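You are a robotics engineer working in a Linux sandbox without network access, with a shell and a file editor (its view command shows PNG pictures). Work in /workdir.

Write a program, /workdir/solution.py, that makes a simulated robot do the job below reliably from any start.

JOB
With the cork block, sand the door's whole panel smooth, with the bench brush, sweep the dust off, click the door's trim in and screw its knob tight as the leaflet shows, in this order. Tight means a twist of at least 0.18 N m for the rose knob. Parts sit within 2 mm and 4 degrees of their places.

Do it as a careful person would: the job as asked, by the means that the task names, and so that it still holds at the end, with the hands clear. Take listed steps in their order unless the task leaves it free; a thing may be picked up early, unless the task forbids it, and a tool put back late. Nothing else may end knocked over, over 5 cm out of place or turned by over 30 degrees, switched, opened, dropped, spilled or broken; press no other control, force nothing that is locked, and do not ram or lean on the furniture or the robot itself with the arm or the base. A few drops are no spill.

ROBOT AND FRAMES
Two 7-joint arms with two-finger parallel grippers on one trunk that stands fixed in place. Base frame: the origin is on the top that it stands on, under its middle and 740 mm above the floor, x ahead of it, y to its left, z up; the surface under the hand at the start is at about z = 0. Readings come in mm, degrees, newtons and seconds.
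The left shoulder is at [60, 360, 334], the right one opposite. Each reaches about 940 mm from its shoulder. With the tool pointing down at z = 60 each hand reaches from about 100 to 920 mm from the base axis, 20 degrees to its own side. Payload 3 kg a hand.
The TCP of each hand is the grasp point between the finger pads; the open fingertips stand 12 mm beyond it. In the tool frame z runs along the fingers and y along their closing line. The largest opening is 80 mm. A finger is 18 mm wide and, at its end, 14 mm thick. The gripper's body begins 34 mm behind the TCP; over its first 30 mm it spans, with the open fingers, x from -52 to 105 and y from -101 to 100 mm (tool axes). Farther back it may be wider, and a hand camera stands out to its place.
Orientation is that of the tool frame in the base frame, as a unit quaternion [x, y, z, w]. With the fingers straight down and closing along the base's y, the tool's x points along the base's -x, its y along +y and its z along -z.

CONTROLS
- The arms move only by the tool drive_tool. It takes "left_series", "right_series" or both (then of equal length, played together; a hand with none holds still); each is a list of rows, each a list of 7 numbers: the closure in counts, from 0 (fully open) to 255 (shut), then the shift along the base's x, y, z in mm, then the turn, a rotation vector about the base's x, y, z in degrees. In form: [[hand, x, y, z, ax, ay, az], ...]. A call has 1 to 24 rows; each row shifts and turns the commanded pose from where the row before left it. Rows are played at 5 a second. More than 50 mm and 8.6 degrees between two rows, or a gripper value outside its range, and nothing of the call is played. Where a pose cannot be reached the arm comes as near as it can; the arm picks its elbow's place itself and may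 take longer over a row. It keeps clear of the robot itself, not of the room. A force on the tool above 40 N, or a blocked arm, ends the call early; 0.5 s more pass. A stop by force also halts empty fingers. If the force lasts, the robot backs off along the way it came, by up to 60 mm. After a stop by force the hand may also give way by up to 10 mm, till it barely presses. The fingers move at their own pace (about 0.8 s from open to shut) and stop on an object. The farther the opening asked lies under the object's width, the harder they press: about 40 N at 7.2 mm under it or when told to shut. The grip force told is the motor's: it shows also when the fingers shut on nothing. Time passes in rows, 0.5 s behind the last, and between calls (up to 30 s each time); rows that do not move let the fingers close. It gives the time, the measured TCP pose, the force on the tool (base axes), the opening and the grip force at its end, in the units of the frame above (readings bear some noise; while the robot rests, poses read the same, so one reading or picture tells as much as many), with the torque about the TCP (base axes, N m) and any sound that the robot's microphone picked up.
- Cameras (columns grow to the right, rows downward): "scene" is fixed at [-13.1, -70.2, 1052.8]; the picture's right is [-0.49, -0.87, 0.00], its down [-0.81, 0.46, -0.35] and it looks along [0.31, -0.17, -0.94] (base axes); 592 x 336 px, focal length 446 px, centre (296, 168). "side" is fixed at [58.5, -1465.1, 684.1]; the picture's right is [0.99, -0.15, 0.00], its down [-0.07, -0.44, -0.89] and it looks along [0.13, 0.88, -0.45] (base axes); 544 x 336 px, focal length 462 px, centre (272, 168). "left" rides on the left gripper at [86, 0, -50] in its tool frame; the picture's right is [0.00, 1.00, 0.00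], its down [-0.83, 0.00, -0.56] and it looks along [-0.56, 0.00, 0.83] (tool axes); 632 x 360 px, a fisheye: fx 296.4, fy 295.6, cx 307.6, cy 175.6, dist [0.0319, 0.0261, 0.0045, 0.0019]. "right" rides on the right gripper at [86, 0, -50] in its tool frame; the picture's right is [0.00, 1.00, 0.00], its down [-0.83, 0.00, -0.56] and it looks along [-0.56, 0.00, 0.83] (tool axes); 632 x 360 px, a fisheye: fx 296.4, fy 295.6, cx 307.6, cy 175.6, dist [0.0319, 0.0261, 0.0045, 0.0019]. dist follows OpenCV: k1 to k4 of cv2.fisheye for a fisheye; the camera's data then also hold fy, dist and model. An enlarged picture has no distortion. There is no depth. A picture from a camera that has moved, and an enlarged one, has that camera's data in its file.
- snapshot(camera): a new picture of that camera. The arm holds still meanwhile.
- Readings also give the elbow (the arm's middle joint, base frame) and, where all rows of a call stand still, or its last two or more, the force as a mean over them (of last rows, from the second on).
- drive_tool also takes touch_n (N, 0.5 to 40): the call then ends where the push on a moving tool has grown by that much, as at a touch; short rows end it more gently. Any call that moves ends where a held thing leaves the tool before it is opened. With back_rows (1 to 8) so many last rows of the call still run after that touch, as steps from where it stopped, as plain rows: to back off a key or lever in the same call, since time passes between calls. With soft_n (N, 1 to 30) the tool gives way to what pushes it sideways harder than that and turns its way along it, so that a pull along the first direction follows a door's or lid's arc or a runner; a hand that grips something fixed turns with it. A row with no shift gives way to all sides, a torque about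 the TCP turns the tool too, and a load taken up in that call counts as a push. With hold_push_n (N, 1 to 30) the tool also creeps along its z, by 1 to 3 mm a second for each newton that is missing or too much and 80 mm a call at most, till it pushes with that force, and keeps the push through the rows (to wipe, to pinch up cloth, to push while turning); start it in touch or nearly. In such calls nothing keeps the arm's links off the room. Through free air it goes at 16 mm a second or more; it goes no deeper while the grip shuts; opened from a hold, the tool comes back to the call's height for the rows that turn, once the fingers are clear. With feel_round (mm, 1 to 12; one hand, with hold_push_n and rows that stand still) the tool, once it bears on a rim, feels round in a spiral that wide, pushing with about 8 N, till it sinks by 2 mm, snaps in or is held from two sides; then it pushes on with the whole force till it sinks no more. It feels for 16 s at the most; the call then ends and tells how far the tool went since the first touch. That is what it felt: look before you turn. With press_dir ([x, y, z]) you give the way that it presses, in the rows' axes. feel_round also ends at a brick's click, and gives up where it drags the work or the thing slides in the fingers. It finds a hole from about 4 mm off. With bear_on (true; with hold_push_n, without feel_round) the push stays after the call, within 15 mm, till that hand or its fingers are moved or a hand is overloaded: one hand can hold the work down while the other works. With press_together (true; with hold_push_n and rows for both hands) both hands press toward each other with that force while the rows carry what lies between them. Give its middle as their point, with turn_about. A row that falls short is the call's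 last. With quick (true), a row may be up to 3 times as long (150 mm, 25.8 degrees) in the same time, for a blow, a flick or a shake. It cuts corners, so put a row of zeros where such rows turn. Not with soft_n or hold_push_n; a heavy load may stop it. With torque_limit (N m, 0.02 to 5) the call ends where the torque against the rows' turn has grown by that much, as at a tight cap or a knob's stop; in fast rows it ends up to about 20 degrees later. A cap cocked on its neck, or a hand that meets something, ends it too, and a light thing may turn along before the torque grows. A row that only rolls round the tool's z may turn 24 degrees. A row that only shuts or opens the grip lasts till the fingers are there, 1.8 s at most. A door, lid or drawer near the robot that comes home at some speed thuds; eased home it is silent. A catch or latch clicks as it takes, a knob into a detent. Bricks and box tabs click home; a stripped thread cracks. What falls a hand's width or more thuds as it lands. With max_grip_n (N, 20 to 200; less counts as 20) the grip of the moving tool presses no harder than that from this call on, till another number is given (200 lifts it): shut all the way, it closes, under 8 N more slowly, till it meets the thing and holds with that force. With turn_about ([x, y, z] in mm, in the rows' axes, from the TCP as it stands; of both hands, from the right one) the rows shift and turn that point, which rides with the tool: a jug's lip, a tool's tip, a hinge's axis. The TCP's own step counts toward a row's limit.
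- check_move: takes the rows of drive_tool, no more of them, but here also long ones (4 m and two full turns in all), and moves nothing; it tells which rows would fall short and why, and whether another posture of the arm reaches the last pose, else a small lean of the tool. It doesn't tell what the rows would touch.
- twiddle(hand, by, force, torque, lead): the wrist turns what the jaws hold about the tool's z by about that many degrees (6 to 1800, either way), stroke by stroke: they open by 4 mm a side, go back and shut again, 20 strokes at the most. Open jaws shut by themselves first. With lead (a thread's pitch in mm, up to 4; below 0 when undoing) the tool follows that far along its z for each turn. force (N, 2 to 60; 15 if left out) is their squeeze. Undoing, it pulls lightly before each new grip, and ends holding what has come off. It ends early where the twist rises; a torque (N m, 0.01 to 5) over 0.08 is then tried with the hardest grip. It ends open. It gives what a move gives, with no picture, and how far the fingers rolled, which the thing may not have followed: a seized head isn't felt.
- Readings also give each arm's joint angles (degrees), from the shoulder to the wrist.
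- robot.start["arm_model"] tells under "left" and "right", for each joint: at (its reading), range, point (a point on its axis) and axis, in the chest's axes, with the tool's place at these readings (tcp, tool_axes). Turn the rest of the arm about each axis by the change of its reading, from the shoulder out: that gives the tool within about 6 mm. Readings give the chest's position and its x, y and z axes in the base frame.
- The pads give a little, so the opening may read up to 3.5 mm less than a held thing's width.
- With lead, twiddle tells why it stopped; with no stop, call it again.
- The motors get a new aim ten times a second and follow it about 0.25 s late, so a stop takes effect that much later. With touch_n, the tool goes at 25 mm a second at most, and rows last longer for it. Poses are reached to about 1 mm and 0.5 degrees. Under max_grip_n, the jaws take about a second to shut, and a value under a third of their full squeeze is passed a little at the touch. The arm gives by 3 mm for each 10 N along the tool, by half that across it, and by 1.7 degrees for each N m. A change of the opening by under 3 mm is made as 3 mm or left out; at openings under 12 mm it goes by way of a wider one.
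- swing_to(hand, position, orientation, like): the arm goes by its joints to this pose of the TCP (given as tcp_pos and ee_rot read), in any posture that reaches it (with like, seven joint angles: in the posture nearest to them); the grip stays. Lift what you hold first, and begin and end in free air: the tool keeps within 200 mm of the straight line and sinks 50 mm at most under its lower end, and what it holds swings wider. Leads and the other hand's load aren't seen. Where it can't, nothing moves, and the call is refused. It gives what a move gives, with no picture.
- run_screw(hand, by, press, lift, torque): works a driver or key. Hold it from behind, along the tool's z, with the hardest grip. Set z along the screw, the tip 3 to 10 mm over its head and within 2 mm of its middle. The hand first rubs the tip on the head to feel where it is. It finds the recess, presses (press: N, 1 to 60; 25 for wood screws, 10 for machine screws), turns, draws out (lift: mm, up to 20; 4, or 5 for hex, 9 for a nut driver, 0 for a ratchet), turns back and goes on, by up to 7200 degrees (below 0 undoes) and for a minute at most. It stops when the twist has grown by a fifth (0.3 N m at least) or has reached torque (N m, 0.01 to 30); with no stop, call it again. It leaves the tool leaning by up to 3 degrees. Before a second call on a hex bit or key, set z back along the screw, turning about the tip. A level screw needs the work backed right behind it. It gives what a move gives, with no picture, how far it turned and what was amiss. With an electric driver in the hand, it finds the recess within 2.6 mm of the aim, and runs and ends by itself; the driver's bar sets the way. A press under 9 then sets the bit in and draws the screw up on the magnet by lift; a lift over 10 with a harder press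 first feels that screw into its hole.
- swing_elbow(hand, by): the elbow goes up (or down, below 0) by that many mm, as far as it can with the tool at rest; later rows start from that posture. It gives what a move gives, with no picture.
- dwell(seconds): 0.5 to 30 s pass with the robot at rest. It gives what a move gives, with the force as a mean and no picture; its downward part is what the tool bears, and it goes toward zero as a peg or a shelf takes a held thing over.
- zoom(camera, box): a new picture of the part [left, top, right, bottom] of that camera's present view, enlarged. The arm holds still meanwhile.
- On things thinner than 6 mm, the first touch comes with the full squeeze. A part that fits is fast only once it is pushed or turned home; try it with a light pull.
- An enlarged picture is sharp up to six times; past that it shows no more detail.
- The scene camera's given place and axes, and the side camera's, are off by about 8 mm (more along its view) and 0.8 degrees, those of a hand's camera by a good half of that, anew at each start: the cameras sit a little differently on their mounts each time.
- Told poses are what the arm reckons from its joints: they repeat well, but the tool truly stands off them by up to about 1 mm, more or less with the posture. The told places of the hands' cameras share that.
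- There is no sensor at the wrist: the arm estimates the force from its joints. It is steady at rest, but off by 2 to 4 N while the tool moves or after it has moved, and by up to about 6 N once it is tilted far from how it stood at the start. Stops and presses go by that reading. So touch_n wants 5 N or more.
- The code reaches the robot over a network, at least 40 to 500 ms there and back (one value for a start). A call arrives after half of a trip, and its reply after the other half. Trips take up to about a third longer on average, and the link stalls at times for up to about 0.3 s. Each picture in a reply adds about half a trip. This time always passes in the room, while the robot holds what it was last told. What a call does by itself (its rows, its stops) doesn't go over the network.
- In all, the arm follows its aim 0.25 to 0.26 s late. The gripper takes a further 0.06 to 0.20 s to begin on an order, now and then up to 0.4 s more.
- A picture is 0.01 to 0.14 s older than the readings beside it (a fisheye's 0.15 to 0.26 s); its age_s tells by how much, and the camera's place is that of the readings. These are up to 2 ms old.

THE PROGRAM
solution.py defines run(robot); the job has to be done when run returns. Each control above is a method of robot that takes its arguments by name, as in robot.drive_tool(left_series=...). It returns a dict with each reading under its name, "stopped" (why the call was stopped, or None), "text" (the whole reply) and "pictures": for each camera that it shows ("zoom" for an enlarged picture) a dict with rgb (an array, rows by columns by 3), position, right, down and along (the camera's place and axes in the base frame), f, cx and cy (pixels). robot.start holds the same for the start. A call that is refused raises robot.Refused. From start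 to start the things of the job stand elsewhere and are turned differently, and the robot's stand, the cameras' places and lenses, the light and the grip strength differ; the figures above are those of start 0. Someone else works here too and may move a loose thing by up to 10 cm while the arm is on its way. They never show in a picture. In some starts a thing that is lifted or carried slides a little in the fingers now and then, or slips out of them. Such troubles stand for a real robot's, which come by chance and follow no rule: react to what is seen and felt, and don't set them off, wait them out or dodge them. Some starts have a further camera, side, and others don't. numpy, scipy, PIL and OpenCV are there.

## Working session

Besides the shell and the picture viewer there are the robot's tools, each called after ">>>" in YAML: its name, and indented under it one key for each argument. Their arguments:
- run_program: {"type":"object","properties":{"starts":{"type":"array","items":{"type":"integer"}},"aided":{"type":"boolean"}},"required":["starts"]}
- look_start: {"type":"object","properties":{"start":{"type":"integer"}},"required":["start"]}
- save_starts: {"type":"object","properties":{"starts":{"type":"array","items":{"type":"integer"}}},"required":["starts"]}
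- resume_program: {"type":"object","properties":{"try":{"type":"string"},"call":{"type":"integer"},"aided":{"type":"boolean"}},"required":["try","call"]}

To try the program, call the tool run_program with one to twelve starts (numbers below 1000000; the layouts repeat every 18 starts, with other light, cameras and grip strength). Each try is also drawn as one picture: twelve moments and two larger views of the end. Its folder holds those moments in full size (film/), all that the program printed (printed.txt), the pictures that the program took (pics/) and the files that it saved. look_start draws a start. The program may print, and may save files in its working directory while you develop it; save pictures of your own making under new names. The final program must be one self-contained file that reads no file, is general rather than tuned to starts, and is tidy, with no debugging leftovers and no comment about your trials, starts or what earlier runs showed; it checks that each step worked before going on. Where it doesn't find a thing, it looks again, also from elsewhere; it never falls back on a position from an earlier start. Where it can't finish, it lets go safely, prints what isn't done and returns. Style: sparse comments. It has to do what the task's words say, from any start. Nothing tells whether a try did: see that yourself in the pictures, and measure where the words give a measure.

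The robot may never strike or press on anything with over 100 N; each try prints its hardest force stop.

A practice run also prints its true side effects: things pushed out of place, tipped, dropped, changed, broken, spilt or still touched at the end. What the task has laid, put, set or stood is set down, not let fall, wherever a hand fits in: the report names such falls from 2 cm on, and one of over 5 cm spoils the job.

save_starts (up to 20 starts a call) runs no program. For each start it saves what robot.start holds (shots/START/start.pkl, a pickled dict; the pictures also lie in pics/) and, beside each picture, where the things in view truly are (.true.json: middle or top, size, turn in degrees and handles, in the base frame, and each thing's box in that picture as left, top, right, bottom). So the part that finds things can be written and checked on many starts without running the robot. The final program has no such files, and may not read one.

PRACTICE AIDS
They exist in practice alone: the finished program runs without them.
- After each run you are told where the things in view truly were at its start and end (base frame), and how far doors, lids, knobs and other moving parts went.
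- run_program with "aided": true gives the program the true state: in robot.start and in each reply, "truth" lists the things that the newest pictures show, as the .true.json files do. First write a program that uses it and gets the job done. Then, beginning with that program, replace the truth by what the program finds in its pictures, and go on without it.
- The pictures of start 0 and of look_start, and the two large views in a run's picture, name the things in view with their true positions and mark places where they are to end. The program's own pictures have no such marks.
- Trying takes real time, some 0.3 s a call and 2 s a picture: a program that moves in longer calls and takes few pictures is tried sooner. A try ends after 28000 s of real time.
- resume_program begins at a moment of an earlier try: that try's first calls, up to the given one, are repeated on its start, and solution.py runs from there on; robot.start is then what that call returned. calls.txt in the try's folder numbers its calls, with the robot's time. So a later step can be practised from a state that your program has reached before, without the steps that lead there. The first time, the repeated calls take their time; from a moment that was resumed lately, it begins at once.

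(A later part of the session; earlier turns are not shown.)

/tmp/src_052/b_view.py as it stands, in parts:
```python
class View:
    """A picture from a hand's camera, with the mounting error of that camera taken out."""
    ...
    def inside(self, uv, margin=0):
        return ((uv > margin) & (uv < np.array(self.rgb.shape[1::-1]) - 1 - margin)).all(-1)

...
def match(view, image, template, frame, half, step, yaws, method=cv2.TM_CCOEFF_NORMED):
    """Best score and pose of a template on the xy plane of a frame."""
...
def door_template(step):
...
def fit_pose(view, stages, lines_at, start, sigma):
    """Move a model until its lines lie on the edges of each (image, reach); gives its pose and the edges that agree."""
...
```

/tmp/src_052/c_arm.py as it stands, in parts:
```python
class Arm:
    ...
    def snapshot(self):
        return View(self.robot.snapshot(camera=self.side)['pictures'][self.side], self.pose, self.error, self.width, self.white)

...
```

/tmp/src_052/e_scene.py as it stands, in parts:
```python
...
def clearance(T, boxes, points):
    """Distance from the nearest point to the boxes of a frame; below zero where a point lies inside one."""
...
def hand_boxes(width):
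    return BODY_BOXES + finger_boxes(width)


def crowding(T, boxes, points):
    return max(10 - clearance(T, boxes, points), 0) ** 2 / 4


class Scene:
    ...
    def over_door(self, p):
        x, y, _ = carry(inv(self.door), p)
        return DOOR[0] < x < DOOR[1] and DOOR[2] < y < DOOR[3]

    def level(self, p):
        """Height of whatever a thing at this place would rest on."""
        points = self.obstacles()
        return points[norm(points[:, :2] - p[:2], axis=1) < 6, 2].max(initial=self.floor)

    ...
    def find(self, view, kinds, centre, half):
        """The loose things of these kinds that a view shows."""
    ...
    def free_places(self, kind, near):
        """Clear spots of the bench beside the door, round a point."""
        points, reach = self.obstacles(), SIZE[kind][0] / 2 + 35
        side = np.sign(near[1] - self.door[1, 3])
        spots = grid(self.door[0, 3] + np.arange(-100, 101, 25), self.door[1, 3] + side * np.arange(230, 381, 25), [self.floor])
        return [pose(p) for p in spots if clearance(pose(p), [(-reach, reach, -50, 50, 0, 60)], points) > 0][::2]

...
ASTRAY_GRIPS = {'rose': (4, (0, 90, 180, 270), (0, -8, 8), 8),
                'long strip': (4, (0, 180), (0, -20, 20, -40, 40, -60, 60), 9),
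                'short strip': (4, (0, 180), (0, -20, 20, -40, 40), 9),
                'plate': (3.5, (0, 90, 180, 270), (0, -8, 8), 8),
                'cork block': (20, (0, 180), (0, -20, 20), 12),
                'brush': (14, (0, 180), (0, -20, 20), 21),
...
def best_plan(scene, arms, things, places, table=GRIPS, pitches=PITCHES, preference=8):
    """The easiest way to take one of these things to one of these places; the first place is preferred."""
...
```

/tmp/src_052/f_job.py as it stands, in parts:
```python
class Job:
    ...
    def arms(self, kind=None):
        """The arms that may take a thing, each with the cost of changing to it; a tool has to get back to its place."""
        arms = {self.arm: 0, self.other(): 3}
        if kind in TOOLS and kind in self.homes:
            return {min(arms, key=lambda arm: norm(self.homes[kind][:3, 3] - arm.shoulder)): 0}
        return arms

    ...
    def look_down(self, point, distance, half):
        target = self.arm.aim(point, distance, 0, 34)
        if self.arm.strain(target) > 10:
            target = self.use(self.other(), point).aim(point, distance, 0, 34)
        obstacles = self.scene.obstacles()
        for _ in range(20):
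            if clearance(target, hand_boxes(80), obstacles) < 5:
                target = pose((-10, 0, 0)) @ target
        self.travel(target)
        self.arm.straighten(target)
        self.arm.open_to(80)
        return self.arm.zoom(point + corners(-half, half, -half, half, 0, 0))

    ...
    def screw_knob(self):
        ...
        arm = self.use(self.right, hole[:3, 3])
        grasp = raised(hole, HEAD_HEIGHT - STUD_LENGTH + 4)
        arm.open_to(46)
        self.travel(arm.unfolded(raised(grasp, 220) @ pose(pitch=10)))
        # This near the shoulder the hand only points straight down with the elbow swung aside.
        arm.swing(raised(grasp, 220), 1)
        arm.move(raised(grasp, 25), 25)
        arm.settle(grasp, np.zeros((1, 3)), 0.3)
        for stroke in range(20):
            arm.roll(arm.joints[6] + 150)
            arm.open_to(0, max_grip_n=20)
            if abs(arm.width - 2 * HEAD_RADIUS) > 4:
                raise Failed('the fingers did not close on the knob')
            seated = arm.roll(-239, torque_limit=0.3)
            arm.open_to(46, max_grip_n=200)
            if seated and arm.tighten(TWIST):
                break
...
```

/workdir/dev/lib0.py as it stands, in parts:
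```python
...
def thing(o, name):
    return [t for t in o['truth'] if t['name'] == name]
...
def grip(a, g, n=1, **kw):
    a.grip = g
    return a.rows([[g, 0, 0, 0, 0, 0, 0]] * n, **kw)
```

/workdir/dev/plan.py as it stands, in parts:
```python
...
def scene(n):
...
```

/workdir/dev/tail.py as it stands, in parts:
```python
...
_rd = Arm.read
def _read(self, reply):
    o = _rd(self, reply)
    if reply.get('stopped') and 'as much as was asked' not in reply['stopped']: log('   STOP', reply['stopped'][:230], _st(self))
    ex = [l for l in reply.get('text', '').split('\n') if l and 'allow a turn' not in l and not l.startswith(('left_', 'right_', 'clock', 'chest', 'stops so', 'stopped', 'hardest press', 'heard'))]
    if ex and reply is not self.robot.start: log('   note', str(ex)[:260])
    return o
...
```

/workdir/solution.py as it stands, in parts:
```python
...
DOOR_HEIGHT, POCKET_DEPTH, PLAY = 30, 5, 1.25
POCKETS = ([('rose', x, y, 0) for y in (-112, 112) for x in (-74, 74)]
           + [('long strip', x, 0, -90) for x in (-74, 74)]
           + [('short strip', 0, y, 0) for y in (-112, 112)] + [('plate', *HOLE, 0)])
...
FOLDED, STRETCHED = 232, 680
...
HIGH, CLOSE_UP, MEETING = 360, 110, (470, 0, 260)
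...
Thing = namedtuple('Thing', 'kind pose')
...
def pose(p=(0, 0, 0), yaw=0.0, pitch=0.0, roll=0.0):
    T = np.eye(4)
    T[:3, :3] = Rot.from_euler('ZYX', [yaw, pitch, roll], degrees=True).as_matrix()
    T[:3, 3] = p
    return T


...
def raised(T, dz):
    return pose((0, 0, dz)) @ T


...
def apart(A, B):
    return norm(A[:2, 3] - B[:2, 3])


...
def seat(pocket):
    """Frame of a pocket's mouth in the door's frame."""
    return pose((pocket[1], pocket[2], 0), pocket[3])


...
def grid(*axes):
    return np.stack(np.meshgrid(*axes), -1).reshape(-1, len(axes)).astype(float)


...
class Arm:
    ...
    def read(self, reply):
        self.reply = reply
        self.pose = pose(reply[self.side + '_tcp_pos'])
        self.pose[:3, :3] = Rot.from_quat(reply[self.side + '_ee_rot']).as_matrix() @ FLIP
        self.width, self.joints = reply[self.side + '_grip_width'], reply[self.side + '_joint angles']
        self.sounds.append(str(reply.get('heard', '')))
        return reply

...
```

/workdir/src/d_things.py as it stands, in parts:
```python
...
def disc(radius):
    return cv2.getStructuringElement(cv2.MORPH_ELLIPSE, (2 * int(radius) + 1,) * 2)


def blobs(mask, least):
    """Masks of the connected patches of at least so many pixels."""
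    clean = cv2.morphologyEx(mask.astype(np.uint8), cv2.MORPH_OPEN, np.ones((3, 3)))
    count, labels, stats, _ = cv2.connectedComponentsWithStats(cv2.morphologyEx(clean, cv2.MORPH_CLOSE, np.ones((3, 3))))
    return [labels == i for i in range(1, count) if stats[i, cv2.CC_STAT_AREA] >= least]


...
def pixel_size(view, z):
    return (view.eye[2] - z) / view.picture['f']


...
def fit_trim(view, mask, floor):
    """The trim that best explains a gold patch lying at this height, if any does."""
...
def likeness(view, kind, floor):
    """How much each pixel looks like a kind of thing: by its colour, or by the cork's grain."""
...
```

```bash
cd /workdir; cat /tmp/z.py; python3 /tmp/z.py 2 0.8 "runs/052_start39/*inspect_panel.pkl"
```

```text
exec(open('/workdir/dev/dv.py').read())
fs=sorted(sum([glob.glob(g) for g in sys.argv[3:]],[]))
mont([bgr(kept(f)[0]) for f in fs],'dev/m1.png',int(sys.argv[1]),float(sys.argv[2])); print([f[-22:-4] for f in fs])
['/013_inspect_panel', '/016_inspect_panel']
```

View /workdir/dev/m1.png

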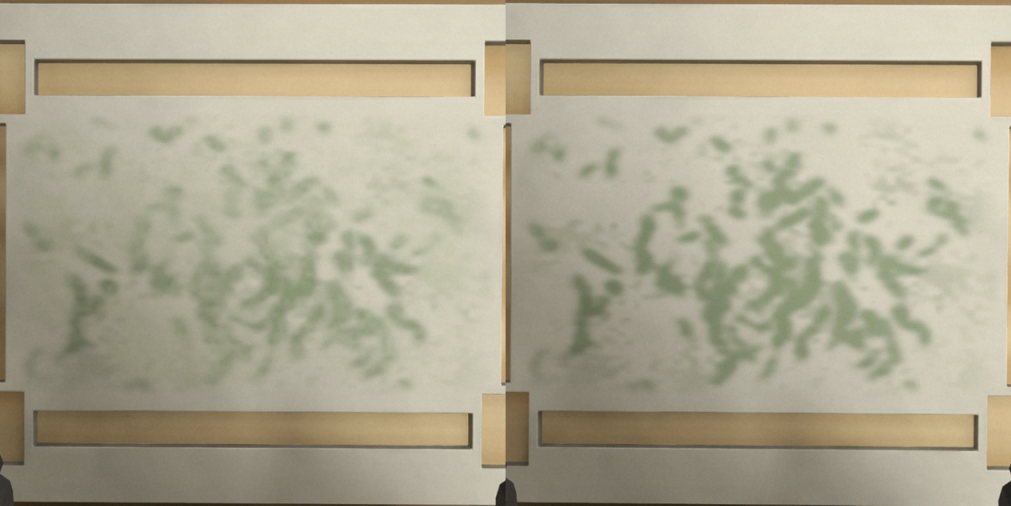

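```bash
cd /workdir; python3 - <<'E'
import ast,re,collections
s=open('solution.py').read(); t=ast.parse(s)
words=collections.Counter(re.findall(r'[A-Za-z_]\w*',s))
names=set()
for n in ast.walk(t):
    if isinstance(n,(ast.FunctionDef,ast.ClassDef)): names.add(n.name)
    if isinstance(n,ast.alias): names.add(n.asname or n.name)
    if isinstance(n,ast.Name) and isinstance(n.ctx,ast.Store): names.add(n.id)
    if isinstance(n,ast.Attribute) and isinstance(n.ctx,ast.Store): names.add(n.attr)
print('once:',[n for n in names if words[n]<2])
loads=collections.Counter(n.attr for n in ast.walk(t) if isinstance(n,ast.Attribute) and isinstance(n.ctx,ast.Load))
print('attr never loaded:',{n.attr for n in ast.walk(t) if isinstance(n,ast.Attribute) and isinstance(n.ctx,ast.Store) and not loads[n.attr]})
for f in ast.walk(t):
    if isinstance(f,ast.FunctionDef):
        st={n.id for n in ast.walk(f) if isinstance(n,ast.Name) and isinstance(n.ctx,ast.Store)}|{a.arg for a in f.args.args}
        ld={n.id for n in ast.walk(f) if isinstance(n,ast.Name) and isinstance(n.ctx,ast.Load)}
        u=st-ld-{'_','self'}
        if u: print(f.name,u)
E
awk '{ if (length($0)>125) print FILENAME": "FNR": "$0 }' src/*.py; grep -n "\.reply" src/*.py
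```

```text
once: ['stroke']
attr never loaded: {'reply'}
screw_knob {'stroke'}
src/b_view.py: 36:         rays = np.c_[(np.reshape(uv, (-1, 2)) - (c['cx'], c['cy'])) / c['f'], np.ones(np.size(uv) // 2)] @ self.frame[:3, :3].T
src/b_view.py: 73:         free = self.inside(uv, span[:, None] + 4) & (map_coordinates(self.hidden, (uv.T[::-1] + found.T[::-1]) / 2, order=0) == 0)
src/b_view.py: 93:         rows += [(a + s * t, t, sign * np.cross(t, (0, 0, 1))) for s in np.linspace(2.5, length - 2.5, int(length / gap) + 3)]
src/b_view.py: 162:         out = [v[:6] * 0.01, v[6:12] * np.maximum(firmness, (0, 0, 3, 0, 3, 3)), v[12:] * np.tile([1, 1, 1, 8, 8, 8], len(sights))]
src/c_arm.py: 141:         return View(self.robot.snapshot(camera=self.side)['pictures'][self.side], self.pose, self.error, self.width, self.white)
src/e_scene.py: 59:                 found += [fit_trim(view, mask, level) for mask in blobs(likeness(view, 'trim', level), 500 / pixel_size(view, level) ** 2)
src/e_scene.py: 61:             things += [thing for thing in found if thing and thing.kind in kinds and self.over_door(thing.pose[:3, 3]) == on_door]
src/e_scene.py: 67:         self.things += [Thing('holder', pose((*thing.pose[:2, 3], self.floor))) for thing in self.things if thing.kind == 'knob']
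src/e_scene.py: 93:         spots = grid(self.door[0, 3] + np.arange(-100, 101, 25), self.door[1, 3] + side * np.arange(230, 381, 25), [self.floor])
src/e_scene.py: 103:                 if clearance(end, box, points) < least or abs(self.level(end[:3, 3]) - T[2, 3]) > 3 or abs(end[1, 3] - self.door[1, 3]) > farthest:
src/e_scene.py: 156:                 cost += max(crowding(raised(pick, dz), hand_boxes(80 if dz else grip.opening), obstacles) for dz in (0, 50, CLOSE_UP))
src/f_job.py: 113:             score, door = match(view, view.blue, door_template(3), pose((*view.eye[:2], DOOR_HEIGHT)), 420, 3, range(0, 360, 4))
src/f_job.py: 197:         near = [found.pose for found in self.scene.find(view, [thing.kind], thing.pose[:3, 3], 100) if apart(found.pose, thing.pose) < 18]
src/f_job.py: 263:             return best_plan(self.scene, self.arms(), [Thing(kind, at) for at in poses], places, ASTRAY_GRIPS, preference=preference)
src/f_job.py: 400:         empty = [pocket for pocket in POCKETS if all(apart(thing.pose, scene.door @ seat(pocket)) > 5 for thing in scene.fitted)]
src/f_job.py: 402:         mouth, seen = fit_pose(view, product([view.blue], (3, 2, 1.2, 0.8)), lambda _: lines, mouth, (2, 2, 0.3, 0.2, 0.05, 0.05))
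src/c_arm.py:14:        self.reply = reply
```

```bash
cd /workdir; awk '{ if (length($0)>120 && length($0)<=125) print FILENAME":"FNR": "$0 }' src/*.py
```

```text
src/c_arm.py:35:         return max(FOLDED - distance, 0) / 2 + max(distance - STRETCHED, 0) * 2 + max(abs(twist) - 100, 0) + abs(twist) / 40
src/c_arm.py:58:             stopped = self.read(self.robot.drive_tool(**{self.side + '_series': series[i:i + 24]}, **options))['stopped']
src/d_things.py:26:     count, labels, stats, _ = cv2.connectedComponentsWithStats(cv2.morphologyEx(clean, cv2.MORPH_CLOSE, np.ones((3, 3))))
src/d_things.py:89:         score, T = match(view, image, np.where(top, 1 / top.sum(), -1 / (1 - top).sum()), T, reach, step, yaws, cv2.TM_CCORR)
src/d_things.py:120:     return np.float32(cv2.morphologyEx(np.uint8(mask & ~view.hidden), cv2.MORPH_CLOSE, disc(5 / pixel_size(view, floor))))
src/d_things.py:133:         shift, error = np.linalg.lstsq(np.c_[ring, np.ones(len(ring))], extents - (drawn @ ring.T).max(0), rcond=None)[:2]
src/d_things.py:142:     """Pose and tilt of a thing that may lie any way up; tipped over, its top points along x or, if it is long, along y."""
src/d_things.py:172:     bench = (view.warm > 0.25) & (cv2.GaussianBlur(view.yellow, (0, 0), 2) < np.median(view.yellow) + 0.04) & ~view.hidden
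src/d_things.py:189:     bench = np.maximum(cv2.medianBlur(np.clip(view.warm * 100, 0, 255).astype(np.uint8), 101) / 100, np.median(view.warm))
src/d_things.py:198:         post = grid(near + np.linspace(0, 2 * radius, 5), (left + right) / 2 * near / far + np.linspace(-radius, radius, 5),
src/f_job.py:300:         """Tip the knob towards leaning on its stud, from where the hand can turn it upright; tells whether it is held."""
```

```bash
cd /workdir; python3 - <<'E'
def sub(f, pairs):
    p='src/'+f; s=open(p).read()
    for a,b in pairs:
        assert s.count(a)==1,(f,a,s.count(a))
        s=s.replace(a,b)
    open(p,'w').write(s)
sub('b_view.py',[
("        rays = np.c_[(np.reshape(uv, (-1, 2)) - (c['cx'], c['cy'])) / c['f'], np.ones(np.size(uv) // 2)] @ self.frame[:3, :3].T\n",
 "        xy = (np.reshape(uv, (-1, 2)) - (c['cx'], c['cy'])) / c['f']\n        rays = np.c_[xy, np.ones(len(xy))] @ self.frame[:3, :3].T\n"),
("        free = self.inside(uv, span[:, None] + 4) & (map_coordinates(self.hidden, (uv.T[::-1] + found.T[::-1]) / 2, order=0) == 0)\n",
 "        hidden = map_coordinates(self.hidden, (uv + found).T[::-1] / 2, order=0)\n        free = self.inside(uv, span[:, None] + 4) & (hidden == 0)\n"),
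("        rows += [(a + s * t, t, sign * np.cross(t, (0, 0, 1))) for s in np.linspace(2.5, length - 2.5, int(length / gap) + 3)]\n",
 "        steps = np.linspace(2.5, length - 2.5, int(length / gap) + 3)\n        rows += [(a + s * t, t, sign * np.cross(t, (0, 0, 1))) for s in steps]\n"),
("(0, 0, 3, 0, 3, 3)), v[12:] * np.tile(","(0, 0, 3, 0, 3, 3)),\n               v[12:] * np.tile("),
])
sub('c_arm.py',[
("        self.reply = reply\n",""),
("        return max(FOLDED - distance, 0) / 2 + max(distance - STRETCHED, 0) * 2 + max(abs(twist) - 100, 0) + abs(twist) / 40\n",
 "        reach = max(FOLDED - distance, 0) / 2 + max(distance - STRETCHED, 0) * 2\n        return reach + max(abs(twist) - 100, 0) + abs(twist) / 40\n"),
("            stopped = self.read(self.robot.drive_tool(**{self.side + '_series': series[i:i + 24]}, **options))['stopped']\n",
 "            reply = self.robot.drive_tool(**{self.side + '_series': series[i:i + 24]}, **options)\n            stopped = self.read(reply)['stopped']\n"),
("        return View(self.robot.snapshot(camera=self.side)['pictures'][self.side], self.pose, self.error, self.width, self.white)\n",
 "        reply = self.robot.snapshot(camera=self.side)\n        return View(reply['pictures'][self.side], self.pose, self.error, self.width, self.white)\n"),
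])
sub('d_things.py',[
("    count, labels, stats, _ = cv2.connectedComponentsWithStats(cv2.morphologyEx(clean, cv2.MORPH_CLOSE, np.ones((3, 3))))\n",
 "    clean = cv2.morphologyEx(clean, cv2.MORPH_CLOSE, np.ones((3, 3)))\n    count, labels, stats, _ = cv2.connectedComponentsWithStats(clean)\n"),
("        score, T = match(view, image, np.where(top, 1 / top.sum(), -1 / (1 - top).sum()), T, reach, step, yaws, cv2.TM_CCORR)\n",
 "        template = np.where(top, 1 / top.sum(), -1 / (1 - top).sum())\n        score, T = match(view, image, template, T, reach, step, yaws, cv2.TM_CCORR)\n"),
("    return np.float32(cv2.morphologyEx(np.uint8(mask & ~view.hidden), cv2.MORPH_CLOSE, disc(5 / pixel_size(view, floor))))\n",
 "    mask = np.uint8(mask & ~view.hidden)\n    return np.float32(cv2.morphologyEx(mask, cv2.MORPH_CLOSE, disc(5 / pixel_size(view, floor))))\n"),
("        shift, error = np.linalg.lstsq(np.c_[ring, np.ones(len(ring))], extents - (drawn @ ring.T).max(0), rcond=None)[:2]\n",
 "        gaps = extents - (drawn @ ring.T).max(0)\n        shift, error = np.linalg.lstsq(np.c_[ring, np.ones(len(ring))], gaps, rcond=None)[:2]\n"),
('"""Pose and tilt of a thing that may lie any way up; tipped over, its top points along x or, if it is long, along y."""',
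 '"""Pose and tilt of a thing that may lie any way up; tipped over, its top points along x (long things: y)."""'),
("    bench = (view.warm > 0.25) & (cv2.GaussianBlur(view.yellow, (0, 0), 2) < np.median(view.yellow) + 0.04) & ~view.hidden\n",
 "    plain = cv2.GaussianBlur(view.yellow, (0, 0), 2) < np.median(view.yellow) + 0.04\n    bench = (view.warm > 0.25) & plain & ~view.hidden\n"),
("    bench = np.maximum(cv2.medianBlur(np.clip(view.warm * 100, 0, 255).astype(np.uint8), 101) / 100, np.median(view.warm))\n",
 "    around = cv2.medianBlur(np.clip(view.warm * 100, 0, 255).astype(np.uint8), 101) / 100\n    bench = np.maximum(around, np.median(view.warm))\n"),
("""        post = grid(near + np.linspace(0, 2 * radius, 5), (left + right) / 2 * near / far + np.linspace(-radius, radius, 5),
                    np.arange(0, height, 10))
""","""        across = np.linspace(-radius, radius, 5)
        post = grid(near + radius + across, (left + right) / 2 * near / far + across, np.arange(0, height, 10))
"""),
])
sub('e_scene.py',[
("""                found += [fit_trim(view, mask, level) for mask in blobs(likeness(view, 'trim', level), 500 / pixel_size(view, level) ** 2)
""","""                masks = blobs(likeness(view, 'trim', level), 500 / pixel_size(view, level) ** 2)
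                found += [fit_trim(view, mask, level) for mask in masks
"""),
("            things += [thing for thing in found if thing and thing.kind in kinds and self.over_door(thing.pose[:3, 3]) == on_door]\n",
 "            things += [thing for thing in found\n                       if thing and thing.kind in kinds and self.over_door(thing.pose[:3, 3]) == on_door]\n"),
("        self.things += [Thing('holder', pose((*thing.pose[:2, 3], self.floor))) for thing in self.things if thing.kind == 'knob']\n",
 "        self.things += [Thing('holder', pose((*T[:2, 3], self.floor))) for kind, T in self.things if kind == 'knob']\n"),
("""        side = np.sign(near[1] - self.door[1, 3])
        spots = grid(self.door[0, 3] + np.arange(-100, 101, 25), self.door[1, 3] + side * np.arange(230, 381, 25), [self.floor])
""","""        x, y = self.door[:2, 3]
        spots = grid(x + np.arange(-100, 101, 25), y + np.sign(near[1] - y) * np.arange(230, 381, 25), [self.floor])
"""),
("                if clearance(end, box, points) < least or abs(self.level(end[:3, 3]) - T[2, 3]) > 3 or abs(end[1, 3] - self.door[1, 3]) > farthest:\n",
 "                off = abs(self.level(end[:3, 3]) - T[2, 3]) > 3 or abs(end[1, 3] - self.door[1, 3]) > farthest\n                if off or clearance(end, box, points) < least:\n"),
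("                cost += max(crowding(raised(pick, dz), hand_boxes(80 if dz else grip.opening), obstacles) for dz in (0, 50, CLOSE_UP))\n",
 "                cost += max(crowding(raised(pick, dz), hand_boxes(width), obstacles)\n                            for dz, width in ((0, grip.opening), (50, 80), (CLOSE_UP, 80)))\n"),
])
sub('f_job.py',[
("            score, door = match(view, view.blue, door_template(3), pose((*view.eye[:2], DOOR_HEIGHT)), 420, 3, range(0, 360, 4))\n",
 "            below = pose((*view.eye[:2], DOOR_HEIGHT))\n            score, door = match(view, view.blue, door_template(3), below, 420, 3, range(0, 360, 4))\n"),
("        near = [found.pose for found in self.scene.find(view, [thing.kind], thing.pose[:3, 3], 100) if apart(found.pose, thing.pose) < 18]\n",
 "        near = [T for _, T in self.scene.find(view, [thing.kind], thing.pose[:3, 3], 100) if apart(T, thing.pose) < 18]\n"),
("            return best_plan(self.scene, self.arms(), [Thing(kind, at) for at in poses], places, ASTRAY_GRIPS, preference=preference)\n",
 "            things = [Thing(kind, at) for at in poses]\n            return best_plan(self.scene, self.arms(), things, places, ASTRAY_GRIPS, preference=preference)\n"),
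('"""Tip the knob towards leaning on its stud, from where the hand can turn it upright; tells whether it is held."""',
 '"""Tip the knob till it leans on its stud, from where it can be turned upright; tells whether it is held."""'),
("        empty = [pocket for pocket in POCKETS if all(apart(thing.pose, scene.door @ seat(pocket)) > 5 for thing in scene.fitted)]\n",
 "        empty = [pocket for pocket in POCKETS if all(apart(T, scene.door @ seat(pocket)) > 5 for _, T in scene.fitted)]\n"),
("        mouth, seen = fit_pose(view, product([view.blue], (3, 2, 1.2, 0.8)), lambda _: lines, mouth, (2, 2, 0.3, 0.2, 0.05, 0.05))\n",
 "        stages = product([view.blue], (3, 2, 1.2, 0.8))\n        mouth, _ = fit_pose(view, stages, lambda _: lines, mouth, (2, 2, 0.3, 0.2, 0.05, 0.05))\n"),
("for stroke in range(20):","for _ in range(20):"),
])
p='dev/tail.py'; s=open(p).read()
s=s.replace("def _read(self, reply):\n    o = _rd(self, reply)","def _read(self, reply):\n    self.reply = reply\n    o = _rd(self, reply)")
open(p,'w').write(s)
E
awk '{ if (length($0)>120) print FILENAME":"FNR": "$0 }' src/*.py; dev/build.sh; python3 /tmp/e5.py; grep -c "" solution.py; grep -n "open(\|pickle\|truth\|imwrite\|print(" solution.py
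```

```text
0.6679954528808594 33.71477629520136 right [-75.  38.   0.] 49 [0. 0. 0.]
1371
483:def footprint(view, mask, z):
491:    rough, length, width = footprint(view, mask, floor + 6)
549:        if 26 < footprint(view, mask, foot + HEAD_HEIGHT)[2] < 44:
910:                print('Trouble:', trouble)
914:                print('Trouble in backing off:', trouble)
1371:    print('Not done: ' + '; '.join(name for name, _ in steps) if steps else 'The job is done.')
```

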